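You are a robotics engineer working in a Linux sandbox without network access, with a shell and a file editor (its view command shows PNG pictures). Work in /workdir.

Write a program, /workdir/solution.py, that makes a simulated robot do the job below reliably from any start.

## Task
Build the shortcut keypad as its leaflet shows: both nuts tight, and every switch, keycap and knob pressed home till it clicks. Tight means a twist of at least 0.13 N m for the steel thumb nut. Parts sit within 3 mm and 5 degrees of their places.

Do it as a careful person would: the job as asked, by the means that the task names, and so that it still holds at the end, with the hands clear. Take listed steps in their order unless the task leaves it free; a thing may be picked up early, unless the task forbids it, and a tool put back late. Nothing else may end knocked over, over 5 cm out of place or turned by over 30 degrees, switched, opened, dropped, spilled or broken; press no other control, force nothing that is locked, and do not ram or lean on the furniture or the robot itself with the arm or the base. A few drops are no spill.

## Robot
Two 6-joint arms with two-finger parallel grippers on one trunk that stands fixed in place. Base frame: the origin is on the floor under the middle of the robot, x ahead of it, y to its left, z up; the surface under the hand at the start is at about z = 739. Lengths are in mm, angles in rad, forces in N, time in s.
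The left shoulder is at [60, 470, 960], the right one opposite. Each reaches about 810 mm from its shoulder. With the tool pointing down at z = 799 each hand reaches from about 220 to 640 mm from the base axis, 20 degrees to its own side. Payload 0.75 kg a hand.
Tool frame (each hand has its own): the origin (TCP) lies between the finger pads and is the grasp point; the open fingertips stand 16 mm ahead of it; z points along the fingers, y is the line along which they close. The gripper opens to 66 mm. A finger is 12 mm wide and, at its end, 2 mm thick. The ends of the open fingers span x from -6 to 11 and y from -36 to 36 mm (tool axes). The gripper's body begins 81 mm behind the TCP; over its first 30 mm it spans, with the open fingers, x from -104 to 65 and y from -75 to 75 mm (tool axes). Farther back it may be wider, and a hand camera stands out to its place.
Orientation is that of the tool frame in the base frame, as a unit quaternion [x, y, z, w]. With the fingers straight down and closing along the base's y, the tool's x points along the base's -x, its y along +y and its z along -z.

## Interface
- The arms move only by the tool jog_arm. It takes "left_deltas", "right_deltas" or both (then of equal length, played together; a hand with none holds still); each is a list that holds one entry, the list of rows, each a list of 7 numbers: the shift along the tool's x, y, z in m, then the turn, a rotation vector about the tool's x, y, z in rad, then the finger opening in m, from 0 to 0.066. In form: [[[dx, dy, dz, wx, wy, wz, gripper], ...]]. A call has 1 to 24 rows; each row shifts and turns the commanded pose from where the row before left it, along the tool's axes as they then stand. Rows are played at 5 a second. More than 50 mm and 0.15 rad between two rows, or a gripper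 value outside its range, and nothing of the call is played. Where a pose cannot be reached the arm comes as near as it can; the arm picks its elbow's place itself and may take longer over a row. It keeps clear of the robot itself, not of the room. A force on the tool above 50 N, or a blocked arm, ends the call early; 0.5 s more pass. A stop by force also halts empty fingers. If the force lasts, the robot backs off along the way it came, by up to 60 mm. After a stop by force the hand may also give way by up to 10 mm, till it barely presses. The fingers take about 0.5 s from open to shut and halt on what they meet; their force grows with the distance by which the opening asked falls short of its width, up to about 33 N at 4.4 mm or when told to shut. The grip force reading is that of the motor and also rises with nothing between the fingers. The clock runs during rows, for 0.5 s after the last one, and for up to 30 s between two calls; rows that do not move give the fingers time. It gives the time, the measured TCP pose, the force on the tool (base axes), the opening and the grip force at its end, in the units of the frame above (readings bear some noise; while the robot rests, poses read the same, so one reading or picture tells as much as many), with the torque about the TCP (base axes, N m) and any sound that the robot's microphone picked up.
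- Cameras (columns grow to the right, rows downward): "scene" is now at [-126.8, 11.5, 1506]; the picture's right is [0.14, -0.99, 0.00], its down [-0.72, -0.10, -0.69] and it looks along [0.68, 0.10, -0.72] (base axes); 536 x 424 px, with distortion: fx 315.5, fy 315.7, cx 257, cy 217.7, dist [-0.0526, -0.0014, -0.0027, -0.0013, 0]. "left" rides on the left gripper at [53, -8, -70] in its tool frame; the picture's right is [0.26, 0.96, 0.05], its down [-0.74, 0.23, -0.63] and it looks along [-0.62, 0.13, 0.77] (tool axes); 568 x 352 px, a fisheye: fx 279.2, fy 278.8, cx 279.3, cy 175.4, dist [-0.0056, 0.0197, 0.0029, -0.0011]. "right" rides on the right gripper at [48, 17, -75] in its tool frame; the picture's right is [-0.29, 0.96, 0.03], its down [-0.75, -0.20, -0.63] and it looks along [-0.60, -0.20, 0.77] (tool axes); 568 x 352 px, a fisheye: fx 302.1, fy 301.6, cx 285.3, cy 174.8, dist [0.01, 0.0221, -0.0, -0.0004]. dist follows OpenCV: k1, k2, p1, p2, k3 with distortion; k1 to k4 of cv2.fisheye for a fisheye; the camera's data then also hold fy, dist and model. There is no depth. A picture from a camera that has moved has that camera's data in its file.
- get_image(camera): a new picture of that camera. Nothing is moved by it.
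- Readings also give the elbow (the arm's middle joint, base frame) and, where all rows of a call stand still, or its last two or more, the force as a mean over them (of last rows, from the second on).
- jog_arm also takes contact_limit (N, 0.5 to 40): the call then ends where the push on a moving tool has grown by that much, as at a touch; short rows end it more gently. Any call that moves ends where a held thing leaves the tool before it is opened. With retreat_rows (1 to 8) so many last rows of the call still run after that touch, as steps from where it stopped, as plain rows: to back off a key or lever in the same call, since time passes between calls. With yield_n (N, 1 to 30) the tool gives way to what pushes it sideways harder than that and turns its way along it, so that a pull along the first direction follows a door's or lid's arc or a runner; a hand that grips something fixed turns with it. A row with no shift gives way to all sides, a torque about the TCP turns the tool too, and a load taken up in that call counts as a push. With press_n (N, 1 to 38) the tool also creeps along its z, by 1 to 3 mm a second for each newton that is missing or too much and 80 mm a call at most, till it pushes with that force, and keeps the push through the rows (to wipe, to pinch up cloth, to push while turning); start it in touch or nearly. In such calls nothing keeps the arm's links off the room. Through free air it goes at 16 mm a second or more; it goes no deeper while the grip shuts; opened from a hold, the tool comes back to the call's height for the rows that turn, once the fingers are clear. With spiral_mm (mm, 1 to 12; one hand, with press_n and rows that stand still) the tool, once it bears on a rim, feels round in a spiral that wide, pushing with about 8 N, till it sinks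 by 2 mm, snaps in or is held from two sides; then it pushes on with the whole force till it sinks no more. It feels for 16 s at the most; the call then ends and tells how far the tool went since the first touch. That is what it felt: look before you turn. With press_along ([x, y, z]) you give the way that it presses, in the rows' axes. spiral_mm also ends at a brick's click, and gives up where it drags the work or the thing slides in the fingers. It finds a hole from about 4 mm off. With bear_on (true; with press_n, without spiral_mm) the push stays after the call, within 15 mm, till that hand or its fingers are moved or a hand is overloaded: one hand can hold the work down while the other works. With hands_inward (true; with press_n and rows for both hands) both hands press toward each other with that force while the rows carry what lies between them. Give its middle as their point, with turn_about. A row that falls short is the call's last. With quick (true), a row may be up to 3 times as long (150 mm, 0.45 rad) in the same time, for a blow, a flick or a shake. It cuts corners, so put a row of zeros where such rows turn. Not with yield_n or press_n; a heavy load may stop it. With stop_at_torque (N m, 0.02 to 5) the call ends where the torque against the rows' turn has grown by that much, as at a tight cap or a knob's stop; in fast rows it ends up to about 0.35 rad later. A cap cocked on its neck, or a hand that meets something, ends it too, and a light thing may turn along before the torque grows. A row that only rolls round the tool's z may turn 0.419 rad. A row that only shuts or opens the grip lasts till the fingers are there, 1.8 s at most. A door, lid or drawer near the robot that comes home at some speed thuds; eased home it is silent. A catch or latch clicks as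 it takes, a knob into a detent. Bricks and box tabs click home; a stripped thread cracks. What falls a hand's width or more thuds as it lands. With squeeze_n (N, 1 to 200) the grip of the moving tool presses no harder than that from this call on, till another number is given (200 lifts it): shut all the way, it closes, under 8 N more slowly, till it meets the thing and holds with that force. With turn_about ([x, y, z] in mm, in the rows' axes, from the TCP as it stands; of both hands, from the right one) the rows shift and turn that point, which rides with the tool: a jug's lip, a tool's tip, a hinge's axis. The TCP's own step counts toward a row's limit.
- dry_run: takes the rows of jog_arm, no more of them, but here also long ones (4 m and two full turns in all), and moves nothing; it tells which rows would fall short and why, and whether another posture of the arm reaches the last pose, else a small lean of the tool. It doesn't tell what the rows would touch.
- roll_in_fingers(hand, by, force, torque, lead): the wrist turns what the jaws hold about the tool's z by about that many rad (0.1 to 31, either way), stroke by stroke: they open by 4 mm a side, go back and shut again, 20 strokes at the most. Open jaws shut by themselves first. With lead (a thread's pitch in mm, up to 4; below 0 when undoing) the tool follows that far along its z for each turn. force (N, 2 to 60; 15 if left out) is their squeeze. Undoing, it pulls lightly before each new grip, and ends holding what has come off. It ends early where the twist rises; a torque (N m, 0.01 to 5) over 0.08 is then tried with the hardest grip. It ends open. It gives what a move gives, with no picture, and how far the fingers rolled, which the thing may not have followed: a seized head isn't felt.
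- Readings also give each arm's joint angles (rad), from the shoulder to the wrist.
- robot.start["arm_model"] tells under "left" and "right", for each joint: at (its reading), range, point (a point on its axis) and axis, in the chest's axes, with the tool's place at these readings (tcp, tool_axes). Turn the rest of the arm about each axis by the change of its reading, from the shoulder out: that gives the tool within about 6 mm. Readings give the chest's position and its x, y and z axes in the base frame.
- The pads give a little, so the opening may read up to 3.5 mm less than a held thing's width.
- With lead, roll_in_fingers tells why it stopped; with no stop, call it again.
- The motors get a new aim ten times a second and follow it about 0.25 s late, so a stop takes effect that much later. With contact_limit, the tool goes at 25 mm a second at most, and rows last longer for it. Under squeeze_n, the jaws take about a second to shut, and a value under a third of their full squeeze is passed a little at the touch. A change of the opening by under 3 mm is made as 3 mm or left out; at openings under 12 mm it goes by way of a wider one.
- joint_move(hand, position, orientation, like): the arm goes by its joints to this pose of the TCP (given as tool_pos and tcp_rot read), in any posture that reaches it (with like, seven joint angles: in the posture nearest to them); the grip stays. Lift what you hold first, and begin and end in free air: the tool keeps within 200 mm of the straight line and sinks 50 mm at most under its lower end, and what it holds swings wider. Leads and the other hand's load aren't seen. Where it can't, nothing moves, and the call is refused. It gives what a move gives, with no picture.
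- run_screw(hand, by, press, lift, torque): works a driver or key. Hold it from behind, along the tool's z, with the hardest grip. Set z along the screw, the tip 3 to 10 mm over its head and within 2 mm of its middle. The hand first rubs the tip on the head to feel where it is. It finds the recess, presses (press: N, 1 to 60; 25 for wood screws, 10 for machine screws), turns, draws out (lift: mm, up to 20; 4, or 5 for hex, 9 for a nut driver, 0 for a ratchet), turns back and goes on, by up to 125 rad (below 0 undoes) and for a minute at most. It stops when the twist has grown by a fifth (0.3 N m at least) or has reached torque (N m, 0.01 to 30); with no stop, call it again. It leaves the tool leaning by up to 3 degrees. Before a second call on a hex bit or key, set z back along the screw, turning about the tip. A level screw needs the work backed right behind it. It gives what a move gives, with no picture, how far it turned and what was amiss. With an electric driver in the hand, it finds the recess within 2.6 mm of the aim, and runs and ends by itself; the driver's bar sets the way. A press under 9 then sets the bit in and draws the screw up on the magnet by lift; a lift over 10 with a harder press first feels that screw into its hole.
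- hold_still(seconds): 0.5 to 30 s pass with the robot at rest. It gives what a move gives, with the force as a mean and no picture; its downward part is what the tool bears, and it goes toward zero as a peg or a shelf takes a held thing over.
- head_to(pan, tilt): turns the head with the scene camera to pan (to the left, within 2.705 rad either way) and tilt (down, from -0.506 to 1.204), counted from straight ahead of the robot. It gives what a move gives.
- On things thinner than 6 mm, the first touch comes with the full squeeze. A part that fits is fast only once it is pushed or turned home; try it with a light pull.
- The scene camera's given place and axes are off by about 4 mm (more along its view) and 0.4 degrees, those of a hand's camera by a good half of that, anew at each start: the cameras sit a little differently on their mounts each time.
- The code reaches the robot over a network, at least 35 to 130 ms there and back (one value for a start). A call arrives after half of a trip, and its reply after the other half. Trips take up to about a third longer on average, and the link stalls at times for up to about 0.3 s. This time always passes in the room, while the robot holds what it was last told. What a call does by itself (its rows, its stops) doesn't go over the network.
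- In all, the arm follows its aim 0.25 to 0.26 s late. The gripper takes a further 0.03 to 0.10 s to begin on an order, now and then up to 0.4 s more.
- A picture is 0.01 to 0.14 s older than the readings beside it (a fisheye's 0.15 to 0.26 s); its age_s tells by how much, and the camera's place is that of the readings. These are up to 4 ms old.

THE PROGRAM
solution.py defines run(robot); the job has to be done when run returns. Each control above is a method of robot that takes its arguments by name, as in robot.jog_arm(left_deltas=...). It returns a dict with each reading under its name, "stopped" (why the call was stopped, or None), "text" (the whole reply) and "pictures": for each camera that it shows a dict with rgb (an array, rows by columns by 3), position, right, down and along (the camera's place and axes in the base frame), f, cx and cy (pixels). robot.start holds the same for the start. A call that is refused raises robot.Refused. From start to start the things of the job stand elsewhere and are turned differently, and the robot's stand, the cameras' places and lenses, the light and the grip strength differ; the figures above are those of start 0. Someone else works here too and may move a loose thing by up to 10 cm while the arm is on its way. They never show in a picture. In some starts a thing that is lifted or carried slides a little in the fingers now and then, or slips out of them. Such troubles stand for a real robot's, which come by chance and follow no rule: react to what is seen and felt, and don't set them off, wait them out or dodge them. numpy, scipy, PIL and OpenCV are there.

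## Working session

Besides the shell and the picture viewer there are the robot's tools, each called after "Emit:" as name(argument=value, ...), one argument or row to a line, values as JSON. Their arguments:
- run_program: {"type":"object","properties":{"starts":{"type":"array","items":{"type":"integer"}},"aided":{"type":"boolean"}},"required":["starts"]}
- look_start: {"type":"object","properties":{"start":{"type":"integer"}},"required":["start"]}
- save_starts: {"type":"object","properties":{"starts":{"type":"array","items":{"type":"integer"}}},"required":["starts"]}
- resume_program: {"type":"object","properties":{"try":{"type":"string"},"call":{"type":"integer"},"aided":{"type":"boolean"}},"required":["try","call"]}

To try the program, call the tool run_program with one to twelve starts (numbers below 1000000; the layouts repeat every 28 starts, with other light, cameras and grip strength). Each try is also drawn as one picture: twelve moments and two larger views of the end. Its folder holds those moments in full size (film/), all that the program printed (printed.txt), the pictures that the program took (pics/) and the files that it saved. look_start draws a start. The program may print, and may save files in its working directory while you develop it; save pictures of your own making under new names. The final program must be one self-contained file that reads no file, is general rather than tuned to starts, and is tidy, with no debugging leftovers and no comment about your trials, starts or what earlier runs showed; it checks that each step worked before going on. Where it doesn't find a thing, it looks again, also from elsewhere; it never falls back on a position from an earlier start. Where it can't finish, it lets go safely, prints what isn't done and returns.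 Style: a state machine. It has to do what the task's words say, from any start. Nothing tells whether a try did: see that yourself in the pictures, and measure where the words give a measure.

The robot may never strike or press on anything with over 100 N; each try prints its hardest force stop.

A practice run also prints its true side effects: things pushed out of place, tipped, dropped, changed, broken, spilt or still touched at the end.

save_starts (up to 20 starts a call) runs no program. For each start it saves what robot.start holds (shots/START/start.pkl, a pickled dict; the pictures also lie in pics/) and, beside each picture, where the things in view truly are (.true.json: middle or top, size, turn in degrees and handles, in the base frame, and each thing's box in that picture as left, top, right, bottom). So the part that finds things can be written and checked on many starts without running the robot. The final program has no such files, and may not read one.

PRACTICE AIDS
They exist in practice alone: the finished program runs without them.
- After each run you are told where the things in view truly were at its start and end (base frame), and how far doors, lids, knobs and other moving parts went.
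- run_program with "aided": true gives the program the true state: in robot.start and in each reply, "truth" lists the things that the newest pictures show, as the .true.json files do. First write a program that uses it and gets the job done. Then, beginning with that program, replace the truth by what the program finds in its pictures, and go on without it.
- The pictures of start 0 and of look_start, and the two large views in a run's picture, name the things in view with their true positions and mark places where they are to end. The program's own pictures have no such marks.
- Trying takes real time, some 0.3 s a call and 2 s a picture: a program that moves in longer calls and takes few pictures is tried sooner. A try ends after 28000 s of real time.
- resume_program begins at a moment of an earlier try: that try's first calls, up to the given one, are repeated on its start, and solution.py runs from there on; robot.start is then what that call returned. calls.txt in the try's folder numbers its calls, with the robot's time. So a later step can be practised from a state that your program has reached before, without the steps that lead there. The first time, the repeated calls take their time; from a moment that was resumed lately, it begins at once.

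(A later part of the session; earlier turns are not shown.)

```bash
cd /workdir && cut -c1-170 runs/023_start23/out.txt;  python3 dev/show.py 023_start23 3 1.0 62-90
```

```text
60 t114    fit plate s0.95 v0.77 m1.1 [ 0.35 -0.49  0.45 -0.13 -0.07 -0.01]
62 t115    fit plate s0.89 v0.75 m0.7 [ 0.14 -0.12  0.11 -0.05 -0.02 -0.02]
68 t122   fine [-0.52 -0.23  1.04 -0.  ] -> [ 0.38  0.52  0.72 -0.  ] 5 True
69 t122    fit plate s0.90 v0.78 m1.1 [-0.1  -0.21  0.01 -0.03  0.01 -0.01]
72 t125   fine [-1.37 -0.64 -2.1  -0.  ] -> [ 0.14  0.85 -0.79 -0.  ] 2 True
73 t127 gap 54.9
75 t129    fit plate s0.84 v0.74 m0.3 [-0.23  0.06  0.15 -0.2  -0.18 -0.02]
75 t129 ([274.0, -90.0, 786.0], 86.0, 0, [783.0, 789.0]) [ 0.8  2.3 -6.7]
75 t129 STATE plate held
78 t137    fit plate s0.79 v0.74 m0.3 [-0.01  0.   -0.05  0.25 -0.05  0.  ]
78 t137    fit base s0.42 v0.14 m0.9 [-0.08 -1.17 -0.26 -0.05 -0.02 -0.06]
80 t139    fit plate s0.84 v0.74 m0.1 [ 0.   -0.02  0.07 -0.03  0.03  0.01]
80 t139    fit base s0.40 v0.11 m0.9 [-0.26 -0.32 -0.05  0.   -0.01 -0.11]
87 t147   fine [16.95 19.56 -3.99  0.03] -> [12.56 16.86 13.68 -0.  ] 6 False
88 t147    fit plate s0.81 v0.74 m5.5 [ 0.19  0.03  0.43 -0.03 -4.75  0.01]
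88 t147    fit base s0.50 v0.09 m1.2 [ 0.53 -0.07 -0.19 -0.04  0.01 -0.23]
88 t147 [ 19.03 -10.8   -0.94  20.87 -12.98  25.52]
88 t147 STATE plate over
90 t152    fit plate s0.29 v0.73 m1.3 [-0.02 -0.04  0.46 -0.31 -0.59  0.37]
90 t152    fit base s0.47 v0.09 m0.6 [-0.    0.12  0.11 -0.01  0.02 -0.12]
90 t152 r 0 [ 15.25  -9.68  -9.23  18.58 -12.18  26.28] ([426.0, 18.0, 762.0], -97.0, 8, [756.0, 769.0]) ([438.0, 33.0, 740.0], -97.0, 0, [725.0, 754.0])
92 t158    fit plate s0.27 v0.73 m1.9 [ 0.01 -0.05  0.68 -0.67 -1.97  0.34]
92 t158    fit base s0.49 v0.09 m0.2 [ 0.1   0.03 -0.06 -0.   -0.    0.02]
92 t158 s 0 [ 12.99  -9.19 -13.67  17.76 -13.5   28.66] ([425.0, 20.0, 761.0], -97.0, 10, [754.0, 769.0]) ([438.0, 33.0, 740.0], -97.0, 0, [725.0, 754.0])
94 t163    fit plate s0.26 v0.74 m1.8 [-0.48  0.52 -1.42  0.93 -0.13  0.25]
94 t163    fit base s0.43 v0.09 m0.9 [ 0.03  0.28  0.19  0.01  0.03 -0.11]
94 t163 s 1 [ 12.05  -7.68 -17.07  18.21 -18.08  30.03] ([424.0, 20.0, 760.0], -96.0, 12, [752.0, 768.0]) ([438.0, 33.0, 740.0], -97.0, 0, [725.0, 754.0])
96 t169    fit plate s0.29 v0.74 m1.5 [-0.71  0.24 -1.11  0.98  0.49  0.62]
96 t169    fit base s0.31 v0.20 m1.7 [ 0.3   0.45  0.38  0.01  0.05 -0.11]
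96 t169 s 2 [ 14.81 -13.05 -30.5   21.69 -20.99  19.82] ([419.0, 17.0, 749.0], -98.0, 12, [741.0, 757.0]) ([439.0, 33.0, 740.0], -97.0, 0, [725.0, 754.0])
98 t175    fit plate s0.23 v0.74 m1.7 [ 0.52  0.77 -1.53  0.74  0.38  0.93]
98 t175    fit base s0.28 v0.23 m2.8 [ 0.3   0.69  0.87  0.05  0.09 -0.54]
98 t175 s 3 [ 12.28 -12.27 -35.53  21.43 -21.09  22.39] ([419.0, 18.0, 749.0], -98.0, 12, [741.0, 757.0]) ([439.0, 32.0, 740.0], -97.0, 0, [725.0, 754.0])
100 t180    fit plate s0.26 v0.75 m1.7 [ 0.33  0.48 -1.56  1.01  0.33  1.43]
100 t180    fit base s0.24 v0.23 m3.6 [ 1.61  1.5   0.71 -0.03  0.03 -0.2 ]
100 t180 s 4 [ 10.78 -10.49 -38.42  22.05 -22.88  25.2 ] ([418.0, 18.0, 749.0], -98.0, 13, [740.0, 758.0]) ([439.0, 32.0, 740.0], -97.0, 0, [725.0, 754.0])
103 t194 [ 16.52 -16.79  -7.    16.52 -16.57  -7.06] [-5.  -3.6 15.4]
106 t197    fit plate s0.15 v0.38 m3.2 [-1.58  3.51 -0.35  0.33  0.85 -0.23]
106 t197 ([402.0, -4.0, 747.0], -98.0, 0, [745.0, 750.0]) ([431.0, 9.0, 740.0], -98.0, 0, [725.0, 754.0])
106 t197 STATE plate on
[62, 69, 75, 78, 80, 88, 90]
```

View /workdir/tmp/m.png

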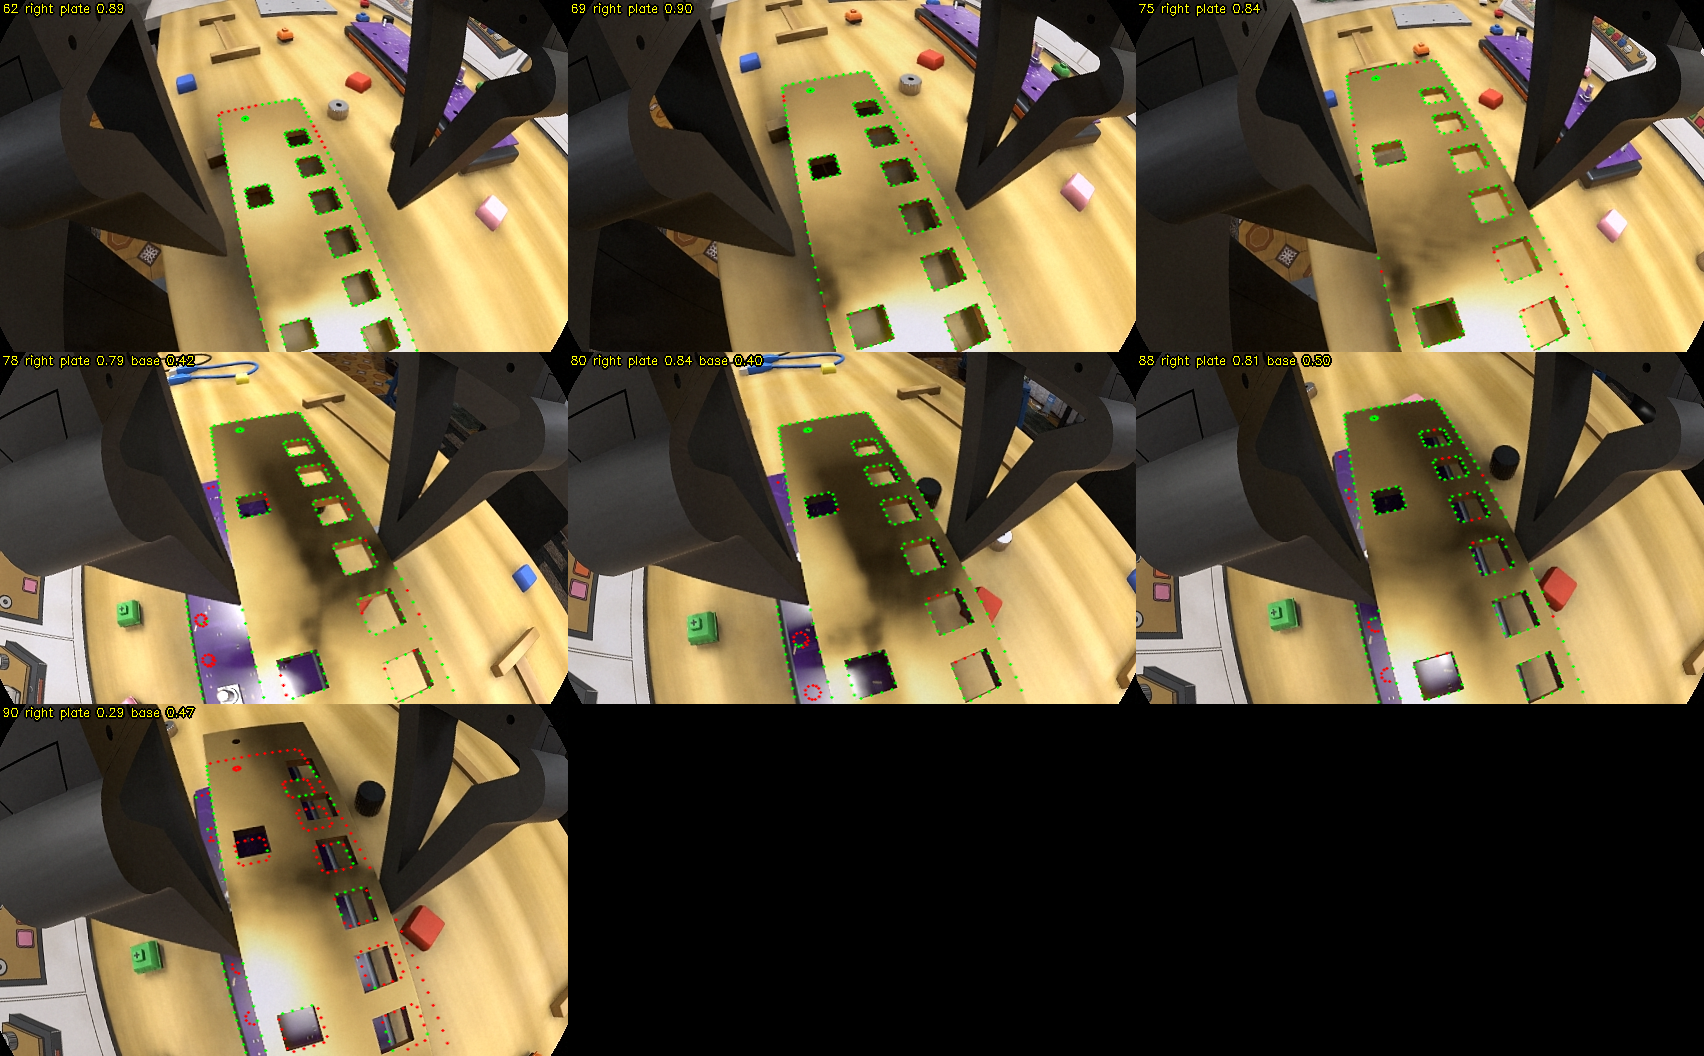

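```bash
cd /workdir && ls runs/023_start23/film runs/013_start0/film; python3 - <<'E'
import cv2,glob,numpy as np
f=sorted(glob.glob('/workdir/runs/023_start23/film/*.png')); print([cv2.imread(x).shape for x in f][-3:])
im=cv2.imread('/workdir/runs/023_start23/film.png'); print(im.shape)
E
```

```text
runs/013_start0/film:
00_0s.png
01_5s.png
02_11s.png
03_18s.png
04_25s.png
05_39s.png
06_45s.png
07_57s.png
08_64s.png
09_70s.png
10_83s.png
11_86s.png

runs/023_start23/film:
00_0s.png
01_13s.png
02_33s.png
03_48s.png
04_69s.png
05_83s.png
06_99s.png
07_114s.png
08_135s.png
09_152s.png
10_186s.png
11_197s.png
[(400, 640, 3), (400, 640, 3), (400, 640, 3)]
(1000, 1280, 3)
```

View /workdir/runs/023_start23/film.png

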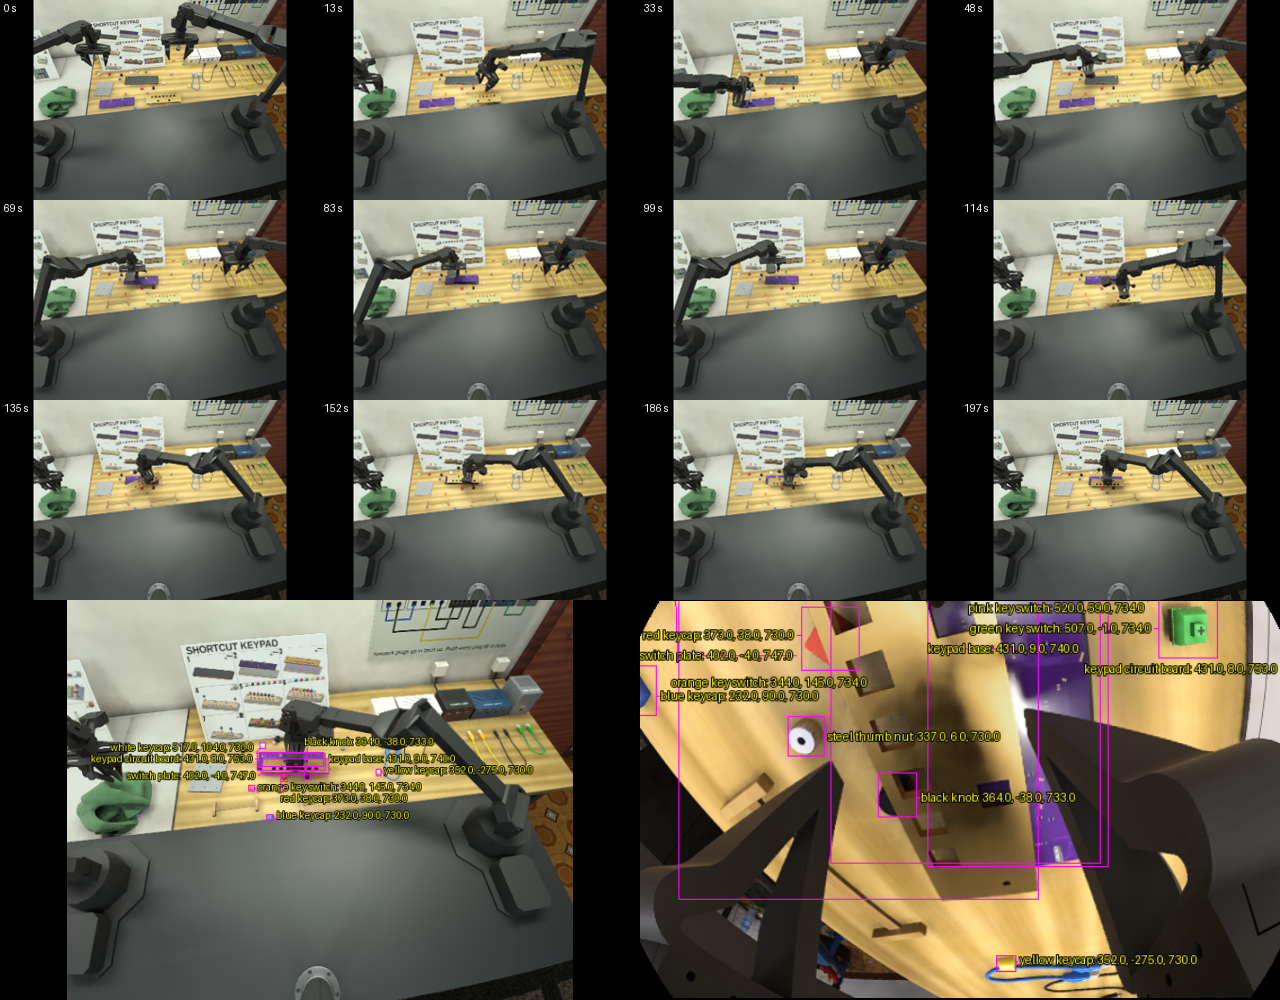

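```bash
cd /workdir && ls && wc -l src/* dev/* && cat src/a_geometry.py src/b_arm.py
```

```text
__pycache__
dev
pics
runs
shots
solution.py
src
start0
tmp
  119 src/a_geometry.py
  263 src/b_arm.py
   89 src/c_shapes.py
   60 src/d_parts.py
  137 src/e_vision.py
   86 src/f_things.py
   44 src/g_cell.py
   38 dev/an_true.py
   30 dev/biasfit.py
   35 dev/cal13.py
   20 dev/ex1.py
   14 dev/ex2.py
   31 dev/ex3.py
   31 dev/ex4.py
   16 dev/ex5.py
   38 dev/ex6.py
   24 dev/ex7.py
   14 dev/ex8.py
   16 dev/ex9.py
   44 dev/ex_base.py
   56 dev/exlib.py
   39 dev/fitdims.py
   43 dev/geo.py
   36 dev/harness.py
   25 dev/kin.py
   32 dev/lib.py
    2 dev/mk.sh
   13 dev/mont.py
   31 dev/off.py
   22 dev/plot.py
   25 dev/rec.py
   31 dev/shapes0.py
   19 dev/show.py
   26 dev/util.py
   72 dev/vis0.py
 1621 total
"""Builds the shortcut keypad from its leaflet with two soft arms and their cameras.

Lengths are in mm, angles in rad, poses are 4 x 4 matrices in the base frame.
"""
import itertools

import cv2
import numpy as np
from scipy.linalg import block_diag
from scipy.optimize import linear_sum_assignment
from scipy.spatial.transform import Rotation

# ---------------------------------------------------------------- geometry

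UP = np.array([0.0, 0.0, 1.0])
TOOL_DOWN = np.diag([-1.0, 1.0, -1.0])


def rot(vector):
    return cv2.Rodrigues(np.asarray(vector, float))[0]


def rot_z(angle):
    return rot([0.0, 0.0, angle])


def rotvec(matrix):
    axis = 0.5 * np.array([matrix[2, 1] - matrix[1, 2], matrix[0, 2] - matrix[2, 0], matrix[1, 0] - matrix[0, 1]])
    sine, cosine = norm(axis), 0.5 * (np.trace(matrix[:3, :3]) - 1)
    if cosine < -0.99:
        return Rotation.from_matrix(matrix[:3, :3]).as_rotvec()
    return axis * (np.arctan2(sine, cosine) / sine if sine > 1e-12 else 1.0)


def pose(rotation=None, position=(0, 0, 0)):
    result = np.eye(4)
    if rotation is not None:
        result[:3, :3] = rotation
    result[:3, 3] = position
    return result


def small_pose(six):
    return pose(rot(six[3:]), six[:3])


def pose_vector(frame):
    return np.r_[frame[:3, 3], rotvec(frame)]


def inverse(frame):
    return pose(frame[:3, :3].T, -frame[:3, :3].T @ frame[:3, 3])


def apply(frame, points):
    return np.asarray(points, float) @ frame[:3, :3].T + frame[:3, 3]


def shifted(frame, shift):
    return pose(frame[:3, :3], frame[:3, 3] + shift)


def raised(frame, height):
    return shifted(frame, UP * height)


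def turned_about(frame, point, vector):
    turn = rot(vector)
    return pose(turn, point - turn @ point) @ frame


def norm(vectors):
    return np.linalg.norm(vectors, axis=-1)


def unit(vectors):
    return vectors / np.maximum(norm(vectors), 1e-12)[..., None]


def wrap(angle, period=2 * np.pi):
    return (angle + period / 2) % period - period / 2


def heading(vector):
    return np.arctan2(vector[1], vector[0])


def yaw_of(frame):
    return heading(frame[:3, 0])


def tilt_of(frame):
    return np.arccos(np.clip(frame[2, 2], -1, 1))


def level(position, yaw):
    return pose(rot_z(yaw), position)


def hand(yaw, lean=0.0):
    """The tool's rotation when its camera faces along yaw and its fingers lean that way from straight down."""
    return rot_z(yaw) @ rot([0.0, -lean, 0.0]) @ TOOL_DOWN


def placed(rotation, own_point, point):
    """The pose with this rotation that puts a point of its own on the given one."""
    return pose(rotation, point - rotation @ np.asarray(own_point, float))


def swing_between(first, second):
    return unit(np.cross(first, second)) * np.arccos(np.clip(first @ second, -1, 1))


def derivative(function, steps):
    """The value of a function of a change, at no change, and its Jacobian there."""
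    value = function(np.zeros(len(steps)))
    return value, np.stack([(function(step) - value) / step.sum() for step in np.diag(steps)], -1)


# ---------------------------------------------------------------- estimation

class Estimate:
    """One Kalman filter for the parts' scale, the arms' errors and the things' poses."""

    def __init__(self):
        self.covariance = np.zeros((0, 0))
        self.owners = []
        self.scale = 0.97
        self.block = self.add(self, [0.04])

    def add(self, owner, sigmas):
        self.covariance = block_diag(self.covariance, np.diag(np.square(sigmas)))
        self.owners.append(owner)
        return np.arange(len(self.covariance) - len(sigmas), len(self.covariance))

    def correct(self, change):
        self.scale *= 1 + change[0]

    def loosen(self, block, sigmas, kept=1.0):
        """Keeps only a share of what ties these values to the rest, and adds doubt to them."""
        self.covariance[block] *= kept
        self.covariance[:, block] *= kept
        self.covariance[block, block] += np.square(sigmas)

    def spread(self, jacobian):
        return jacobian @ self.covariance @ jacobian.T

    def update(self, jacobian, missing, before, after):
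        """Brings a function of the state to a measured value, as its covariance shrinks from before to after."""
        gain = np.linalg.solve(before, jacobian @ self.covariance).T
        self.covariance -= gain @ (before - after) @ gain.T
        self.covariance = (self.covariance + self.covariance.T) / 2
        for _ in range(2):
            change = gain @ missing()
            for owner in self.owners:
                owner.correct(change[owner.block])


# ---------------------------------------------------------------- arms

JOINTS = [0, 1, 3, 4, 5, 6]
WRIST = 200.0          # from the wrist's centre to the TCP
REACH = 594.0          # from the shoulder to the wrist's centre, with the elbow still bent
WIDE = 66.0
FULL_GRIP = 200


class Trouble(Exception):
    """A step did not work out; the state machine decides how to go on."""


class Chain:
    """The kinematics of one arm."""

    def __init__(self, model, chest):
        self.zero = np.array(model["at"])[JOINTS]
        self.limits = np.array(model["range"])[JOINTS]
        self.points = np.array(model["point"])[JOINTS] + chest
        self.axes = unit(np.array(model["axis"])[JOINTS])
        self.tool = pose(Rotation.from_matrix(np.array(model["tool_axes"]).T).as_matrix(), model["tcp"] + chest)
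        self.shoulder = self.points[1]
        self.sign = np.sign(self.shoulder[1])

    def forward(self, joints):
        """The tool's pose and its Jacobian."""
        turn, shift = np.eye(3), np.zeros(3)
        axes, points = np.empty((6, 3)), np.empty((6, 3))
        for i in range(6):
            axes[i], points[i] = turn @ self.axes[i], turn @ self.points[i] + shift
            turn = turn @ rot(self.axes[i] * (joints[i] - self.zero[i]))
            shift = points[i] - turn @ self.points[i]
        tool = pose(turn, shift) @ self.tool
        return tool, np.vstack([np.cross(axes, tool[:3, 3] - points).T, axes.T])

    def solve(self, target, joints):
        """The joint angles for a pose, starting from the given ones."""
        weights = np.array([1, 1, 1, WRIST, WRIST, WRIST])
        for _ in range(40):
            tool, jacobian = self.forward(joints)
            error = weights * np.r_[target[:3, 3] - tool[:3, 3], rotvec(target[:3, :3] @ tool[:3, :3].T)]
            if np.abs(error).max() < 0.01:
                break
            jacobian = jacobian * weights[:, None]
            step = np.linalg.solve(jacobian.T @ jacobian + 4 * np.eye(6), jacobian.T @ error)
            joints = joints + step * min(1.0, 0.4 / np.abs(step).max())
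        return joints

    def to_wrist(self, tool):
        return tool[:3, 3] - WRIST * tool[:3, 2] - self.shoulder

    def unfold(self, tool):
        """A pose's swing from straight down, the bearing of its wrist, and its yaw counted from that bearing."""
        swing, bearing = swing_between(-UP, tool[:3, 2]), heading(self.to_wrist(tool))
        return swing, bearing, wrap(heading(-rot(-swing) @ tool[:3, 0]) - bearing)

    def between(self, start, end, step, ease=False):
        """Poses along the straight line, turning the way round that the wrist allows."""
        ends = []
        for tool in (start, end):
            swing, bearing, roll = self.unfold(tool)
            ends.append(np.r_[tool[:3, 3], swing, bearing + roll])
        change = ends[1] - ends[0]
        length, left, stride = max(norm(change[:3]), 250 * norm(change[3:]), 1e-6), [0.0], 1.5 if ease else step
        while left[-1] + 1.2 * min(stride, step) < length:
            left.append(left[-1] + min(stride, step))
            stride *= 2.4
        return [pose(rot(at[3:6]) @ hand(at[6]), at[:3]) for at in ends[1] - np.outer(left[::-1], change / length)]

    def pulled_in(self, tool):
        """The pose, shifted level toward the shoulder if it is too far out."""
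        wrist = self.to_wrist(tool)
        excess = norm(wrist[:2]) - np.sqrt((REACH + 3) ** 2 - wrist[2] ** 2)
        return shifted(tool, -unit(wrist * [1, 1, 0]) * max(excess, 0))

    def reaches(self, tool, reach=REACH):
        _, bearing, roll = self.unfold(tool)
        wrist = self.to_wrist(tool)
        if norm(wrist) > reach or norm(wrist[:2]) < 130 or abs(roll) > 2.85 or abs(bearing) > 1.7:
            return False
        joints = self.solve(tool, np.array([-self.sign * bearing, 0.3, 1.5, 0.0, 1.3, self.sign * roll]))
        return 0.35 < joints[4] < 2.0 and abs(joints[3]) < 1.4 and abs(joints[5]) < 2.8 and joints[2] < 2.9


class Arm:
    """One arm, steered by its true pose. Its joints stick, so the command has to lead them by their slack."""

    SLACK = np.array([2.4, 15.5, 6.5, 2.2, 3.8, 2.5]) * 1e-3
    DROOP = np.array([0.0, 25.0, 14.0, 0.0, 0.0, 0.0]) * 1e-3
    TRIMMING = [1, 3, 4, 5]        # the joints that make small corrections
    OFFSET, SAG, DRIFT, MOUNT = np.arange(24).reshape(4, 6)
    DOUBT = np.r_[np.array([20, 20, 20, 50, 35, 45, 0, 10, 6, 12, 6, 0, 0.6, 0.6, 0.8, 1.5, 1.2, 1.2]) * 1e-3,
                  2.0, 2.0, 3.0, 0.004, 0.004, 0.004]

    def __init__(self, robot, side, estimate):
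        self.robot, self.side, self.estimate = robot, side, estimate
        self.chain = Chain(robot.start["arm_model"][side], np.round(robot.start["chest position"]))
        self.errors = np.zeros(24)
        self.block = estimate.add(self, self.DOUBT)
        self.note(robot.start)
        self.bracket = inverse(self.read_pose) @ camera_pose(robot.start["pictures"][side])
        self.believe(self.joints - 0.8 * self.droop(self.joints))
        self.last_seen_from = self.joints
        self.opening = WIDE
        self.load = None

    def correct(self, change):
        self.errors = self.errors + change

    def note(self, reply):
        side = self.side
        self.reply = reply
        self.read_pose = pose(Rotation.from_quat(reply[side + "_tcp_rot"]).as_matrix(), reply[side + "_tool_pos"])
        self.joints = self.chain.solve(self.read_pose, np.array(reply[side + "_joint angles"])[JOINTS])
        self.gap = reply[side + "_finger_gap"]
        self.force = np.array(reply[side + "_contact_force"])

    def note_picture(self, picture):
        """The small errors that depend on the posture fade as the arm moves on."""
        self.joints = self.chain.solve(camera_pose(picture) @ inverse(self.bracket), self.joints)
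        kept = np.exp(-0.005 - norm(self.joints - self.last_seen_from) / 0.8)
        self.errors[self.DRIFT] *= kept
        self.estimate.loosen(self.block[self.DRIFT], self.DOUBT[self.DRIFT] * np.sqrt(1 - kept ** 2), kept)
        self.last_seen_from = self.joints

    def levers(self, joints):
        return -self.chain.forward(joints)[1][2] / 500

    def joint_error(self, joints):
        return self.errors[self.OFFSET] + self.errors[self.DRIFT] + self.errors[self.SAG] * self.levers(joints)

    def true_forward(self, joints):
        return self.chain.forward(joints + self.joint_error(joints))

    @property
    def tool(self):
        return self.true_forward(self.joints)[0]

    @property
    def mount(self):
        return self.bracket @ small_pose(self.errors[self.MOUNT])

    def droop(self, joints):
        return self.DROOP * self.levers(joints)

    def believe(self, aim, learning=0.3):
        """The robot doesn't tell its commanded pose; this sets where it is taken to be."""
        self.aim, self.command, self.learning = aim, self.chain.forward(aim)[0], learning

    def rows_to(self, aim, opening):
        """The rows that bring the command to these joint angles."""
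        step = pose_vector(inverse(self.command) @ self.chain.forward(aim)[0]) * (aim is not self.aim)
        if norm(step[:3]) > 48 or norm(step[3:]) > 0.145:
            return self.rows_to((self.aim + aim) / 2, opening) + self.rows_to(aim, opening)
        step = np.r_[step[:3].round(1), step[3:].round(4)]
        self.command, self.aim, self.opening = self.command @ small_pose(step), aim, float(np.clip(opening, 0, WIDE))
        return [[*(step[:3] / 1000).tolist(), *step[3:].tolist(), self.opening / 1000]]

    def play(self, aims, opening=None, **options):
        """Sends the joints' aims; gives the reason of a stop."""
        rows = [row for aim in aims for row in self.rows_to(aim, self.opening if opening is None else opening)]
        for first in range(0, len(rows), 24):
            self.note(self.robot.jog_arm(**{self.side + "_deltas": [rows[first:first + 24]]}, **options))
            if self.reply["stopped"]:
                self.believe(self.joints - 0.5 * self.droop(self.joints), 1.0)
                break
        return self.reply["stopped"]

    def move(self, *targets, step=30.0, opening=None, free=True, **options):
        """Goes through the poses on straight lines. In free air, what the joints end up short by is learnt."""
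        joints, start, aims, lead = self.joints, self.tool, [], np.zeros(6)
        for target in targets:
            for tool in self.chain.between(start, target, step, target is targets[-1]):
                true = self.chain.solve(tool, joints + self.joint_error(joints))
                last, joints = joints, true - self.joint_error(true)
                lead = np.clip(lead + (joints - last) / 0.002, -1, 1)
                aims.append(joints - self.droop(joints) + lead * self.SLACK)
            start = target
        stopped = self.play(aims + aims[-1:], opening, **options)
        if free and not stopped:
            self.believe(self.aim + self.learning * (self.joints - joints))
        return stopped

    def miss(self, target, point):
        """How far a point of the tool is from where the target pose has it, and the turn about z that is missing."""
        tool = self.tool
        return np.r_[apply(target, point) - apply(tool, point), rotvec(target[:3, :3] @ tool[:3, :3].T)[2]]

    def trim(self, point):
        """The joint steps that make up for each part of a miss."""
        tool, motion = self.true_forward(self.joints)
        motion[:3] += np.cross(motion[3:].T, tool[:3, :3] @ point).T
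        steps = np.zeros((6, 4))
        steps[self.TRIMMING] = np.linalg.inv(motion[[0, 1, 2, 5]][:, self.TRIMMING])
        return steps

    def settle(self, target, point=None, aside=0.7, height=1.0, tries=6):
        """Trims the pose with as few joints as will do."""
        point = PINCH if point is None else point
        for _ in range(tries):
            miss = self.miss(target, point)
            if norm(miss[:2]) < aside and abs(miss[2]) < height:
                return True
            miss[2] *= abs(miss[2]) > 0.7 * height
            step = self.trim(point) @ miss
            step[1] *= miss[2] != 0
            aim = self.joints + step - self.droop(self.joints) + np.clip(step / [1, 5e-4, 1, 2e-3, 2e-3, 2e-3], -1, 1) * self.SLACK
            wanted = self.joints + step
            if self.play([aim, aim]):
                return False
            self.believe(self.aim + 0.4 * (self.joints - wanted) * (np.abs(step) > 5e-4))
        return False

    def grip(self, opening, rows=1, **options):
        self.play([self.aim] * rows, opening, **options)
        return self.gap


def camera_pose(picture):
    axes = np.stack([picture["right"], picture["down"], picture["along"]], 1)
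    return pose(Rotation.from_matrix(axes).as_matrix(), picture["position"])
```

```bash
cd /workdir && cat src/c_shapes.py src/d_parts.py
```

```text
# ---------------------------------------------------------------- shapes

class Shape:
    """Points along a thing's edges, with the two faces that meet there, and the convex solids that can hide them."""

    def __init__(self, points, tangents, faces, solids=()):
        self.points, self.tangents, self.faces, self.solids = points, tangents, faces, list(solids)

    def moved(self, frame):
        turn, shift = frame[:3, :3].T, frame[:3, 3]
        return Shape(self.points @ turn + shift, self.tangents @ turn, self.faces @ turn,
                     [planes @ np.linalg.inv(frame) for planes in self.solids])

    def at(self, *position):
        return self.moved(pose(position=position))

    def hides(self, points, eye, margin=-0.08):
        hidden = np.zeros(len(points), bool)
        for planes in self.solids:
            here = points @ planes[:, :3].T + planes[:, 3] - margin
            rise = planes[:, :3] @ eye + planes[:, 3] - margin - here
            crossing = -here / np.where(np.abs(rise) < 1e-9, 1e-9, rise)
            hidden |= np.where(rise <= -1e-9, crossing, 0).max(1, initial=0) < np.where(rise > -1e-9, crossing, 1).min(1)
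        return hidden

    def facing(self, eye):
        return np.einsum("nfk,nk->nf", self.faces, unit(eye - self.points))

    def outline_from(self, eye, lowest):
        kept = (self.facing(eye).prod(1) < 0) & (self.points[:, 2] > lowest)
        return Shape(self.points[kept], self.tangents[kept], self.faces[kept])

    def seen_from(self, eye):
        """The points and tangents of the outlines and creases that show from there."""
        facing = self.facing(eye)
        crease = np.einsum("nk,nk->n", self.faces[:, 0], self.faces[:, 1])
        shown = (facing.max(1) > 0) & ((facing.min(1) <= 0) | (crease > 0.999) | (crease < 0.75) & (facing.min(1) > 0.15))
        shown[shown] = ~self.hides(self.points[shown], eye)
        return self.points[shown], self.tangents[shown]


def union(*shapes):
    return Shape(*(np.concatenate([getattr(shape, name) for shape in shapes]) for name in ("points", "tangents", "faces")),
                 [solid for shape in shapes for solid in shape.solids])


def edges(starts, ends, faces, step, solids=()):
    counts = np.maximum(1, np.round(norm(ends - starts) / step)).astype(int)
    edge = np.repeat(np.arange(len(counts)), counts)
    share = np.concatenate([(np.arange(count) + 0.5) / count for count in counts])[:, None]
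    return Shape(starts[edge] + share * (ends - starts)[edge], unit(ends - starts)[edge], faces[edge], solids)


def solid(*rings, step=1.2):
    """The convex solid over outlines that are stacked from the bottom up."""
    rings = np.array(rings, float)
    onward = np.roll(rings, -1, 1)
    sides = unit(np.cross(onward[1:] - rings[1:] + onward[:-1] - rings[:-1], rings[1:] - rings[:-1]))
    lid = np.broadcast_to(UP, sides[:1].shape)
    stack = np.concatenate([-lid, sides, lid])
    faces = np.concatenate([np.stack([stack[:-1], stack[1:]], 2), np.stack([np.roll(sides, 1, 1), sides], 2)])
    planes = np.concatenate([sides, -(sides * rings[:-1]).sum(2, keepdims=True)], 2).reshape(-1, 4)
    planes = np.vstack([planes, [0, 0, -1, rings[0, 0, 2]], [0, 0, 1, -rings[-1, 0, 2]]])
    return edges(np.concatenate([rings, rings[:-1]]).reshape(-1, 3), np.concatenate([onward, rings[1:]]).reshape(-1, 3),
                 faces.reshape(-1, 2, 3), step, [planes])


def mark(ring, step=1.2):
    """The rim of a hole or of a print on a top face."""
    return edges(ring, np.roll(ring, -1, 0), np.broadcast_to(UP, (len(ring), 2, 3)), step)


def oblong(length, width, z, x=0.0, y=0.0):
    return np.array([[1, -1, 0], [1, 1, 0], [-1, 1, 0], [-1, -1, 0]]) * [length / 2, width / 2, 0] + [x, y, z]


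def square(width, z, x=0.0, y=0.0):
    return oblong(width, width, z, x, y)


def circle(diameter, z, x=0.0, y=0.0, corners=12):
    angles = np.arange(corners) * 2 * np.pi / corners
    return np.stack([np.cos(angles), np.sin(angles), 0 * angles], 1) * diameter / 2 / np.cos(np.pi / corners) + [x, y, z]


def cylinder(diameter, bottom, top, x=0.0, y=0.0, corners=12, step=2.5):
    return solid(circle(diameter, bottom, x, y, corners), circle(diameter, top, x, y, corners), step=step)


# ---------------------------------------------------------------- the kit, at its nominal size

STUDS = np.array([[x, 12.0] for x in (-100, 100)])
SHAFTS = np.array([[x, 16.0] for x in (-36, 36)])
KEYS = np.array([[x, -16.0] for x in range(-72, 73, 24)])
PLATE_TOP = 24.6


def base_shape():
    rounding = ((3.5, 0), (1.3, 0.65), (0, 1.75), (0, 12.25), (1.3, 13.35), (3.5, 14))
    return union(solid(*(oblong(235.6 - inset, 67.6 - inset, z) for inset, z in rounding), step=4),
                 mark(oblong(200, 5.2, 34, y=7), 8).moved(pose(rot([np.pi / 2, 0, 0]))),
                 *(union(cylinder(12, 14, 18, *at, step=5), cylinder(3.4, 18, 29.7, *at, 9, 6)) for at in STUDS),
                 *(cylinder(5.9, 14, 18, x, y, 9, 5) for x in (-84, -12, 12, 84) for y in (-25, 25)))


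def circuit_board_shape():
    encoder = union(solid(square(10.8, 1.6), square(10.8, 6.2), step=4), cylinder(8.8, 6.2, 9.3, corners=9, step=4),
                    cylinder(4.8, 9.3, 20.9, corners=9, step=3))
    return union(solid(oblong(224, 58.1, 0.4), oblong(224, 58.1, 1.6), step=4), *(encoder.at(*at, 0) for at in SHAFTS),
                 *(mark(circle(3.7, 1.6, *at, 8), 3) for at in (*KEYS, *STUDS)))


def plate_shape():
    return union(solid(oblong(224, 58.1, 0), oblong(224, 58.1, 5), step=5),
                 *(mark(square(13.8, 5, *at), 3.5) for at in KEYS), *(mark(square(12.8, 5, *at), 3.5) for at in SHAFTS),
                 *(mark(circle(3.7, 5, *at, 8), 3) for at in STUDS))


def switch_shape():
    return union(solid(square(13.7, 3.9), square(13.7, 7.8), step=1.6), solid(square(15.65, 7.8), square(11.9, 14.3)),
                 solid(square(5.6, 14.3), square(5.6, 17.6)), mark(circle(2.4, 17.6, corners=8)))


def keycap_shape():
    return solid(square(18.1, 0), square(18.1, 1.8), square(14.85, 9.5))


def nut_shape():
    return union(cylinder(15, 0, 9.9, corners=32, step=2.5), mark(circle(3.9, 9.9, corners=16)))


def knob_shape():
    return solid(circle(17.1, 0, corners=32), circle(16.2, 15, corners=32), step=1.5)


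PINCH = np.array([3.8, 0.0, 15.7])     # midway between the fingertips, in the tool's frame


def finger_pair(gap, sections):
    """Two mirrored solids over cross sections (z, x from, x to, y from, y to), y counted from the pad."""
    return union(*(solid(*(oblong(x1 - x0, y1 - y0, z, (x0 + x1) / 2, side * (gap + y0 + y1) / 2)
                           for z, x0, x1, y0, y1 in sections), step=1.5) for side in (-1, 1)))


FINGERTIP = ((-14, -11.4, 14.8, 2.7, 14.3), (15.7, -1.1, 8.8, 0, 1.6))
FINGER_SHANK = ((-62, -28, 25, 6, 36), (-14, -11.4, 14.8, 2.7, 14.3))
FINGER_ROOT = ((-75, -30, 21, 12, 42), (-46, -20, 21, 12, 40), (-34, -15, 18, 12, 33))
```

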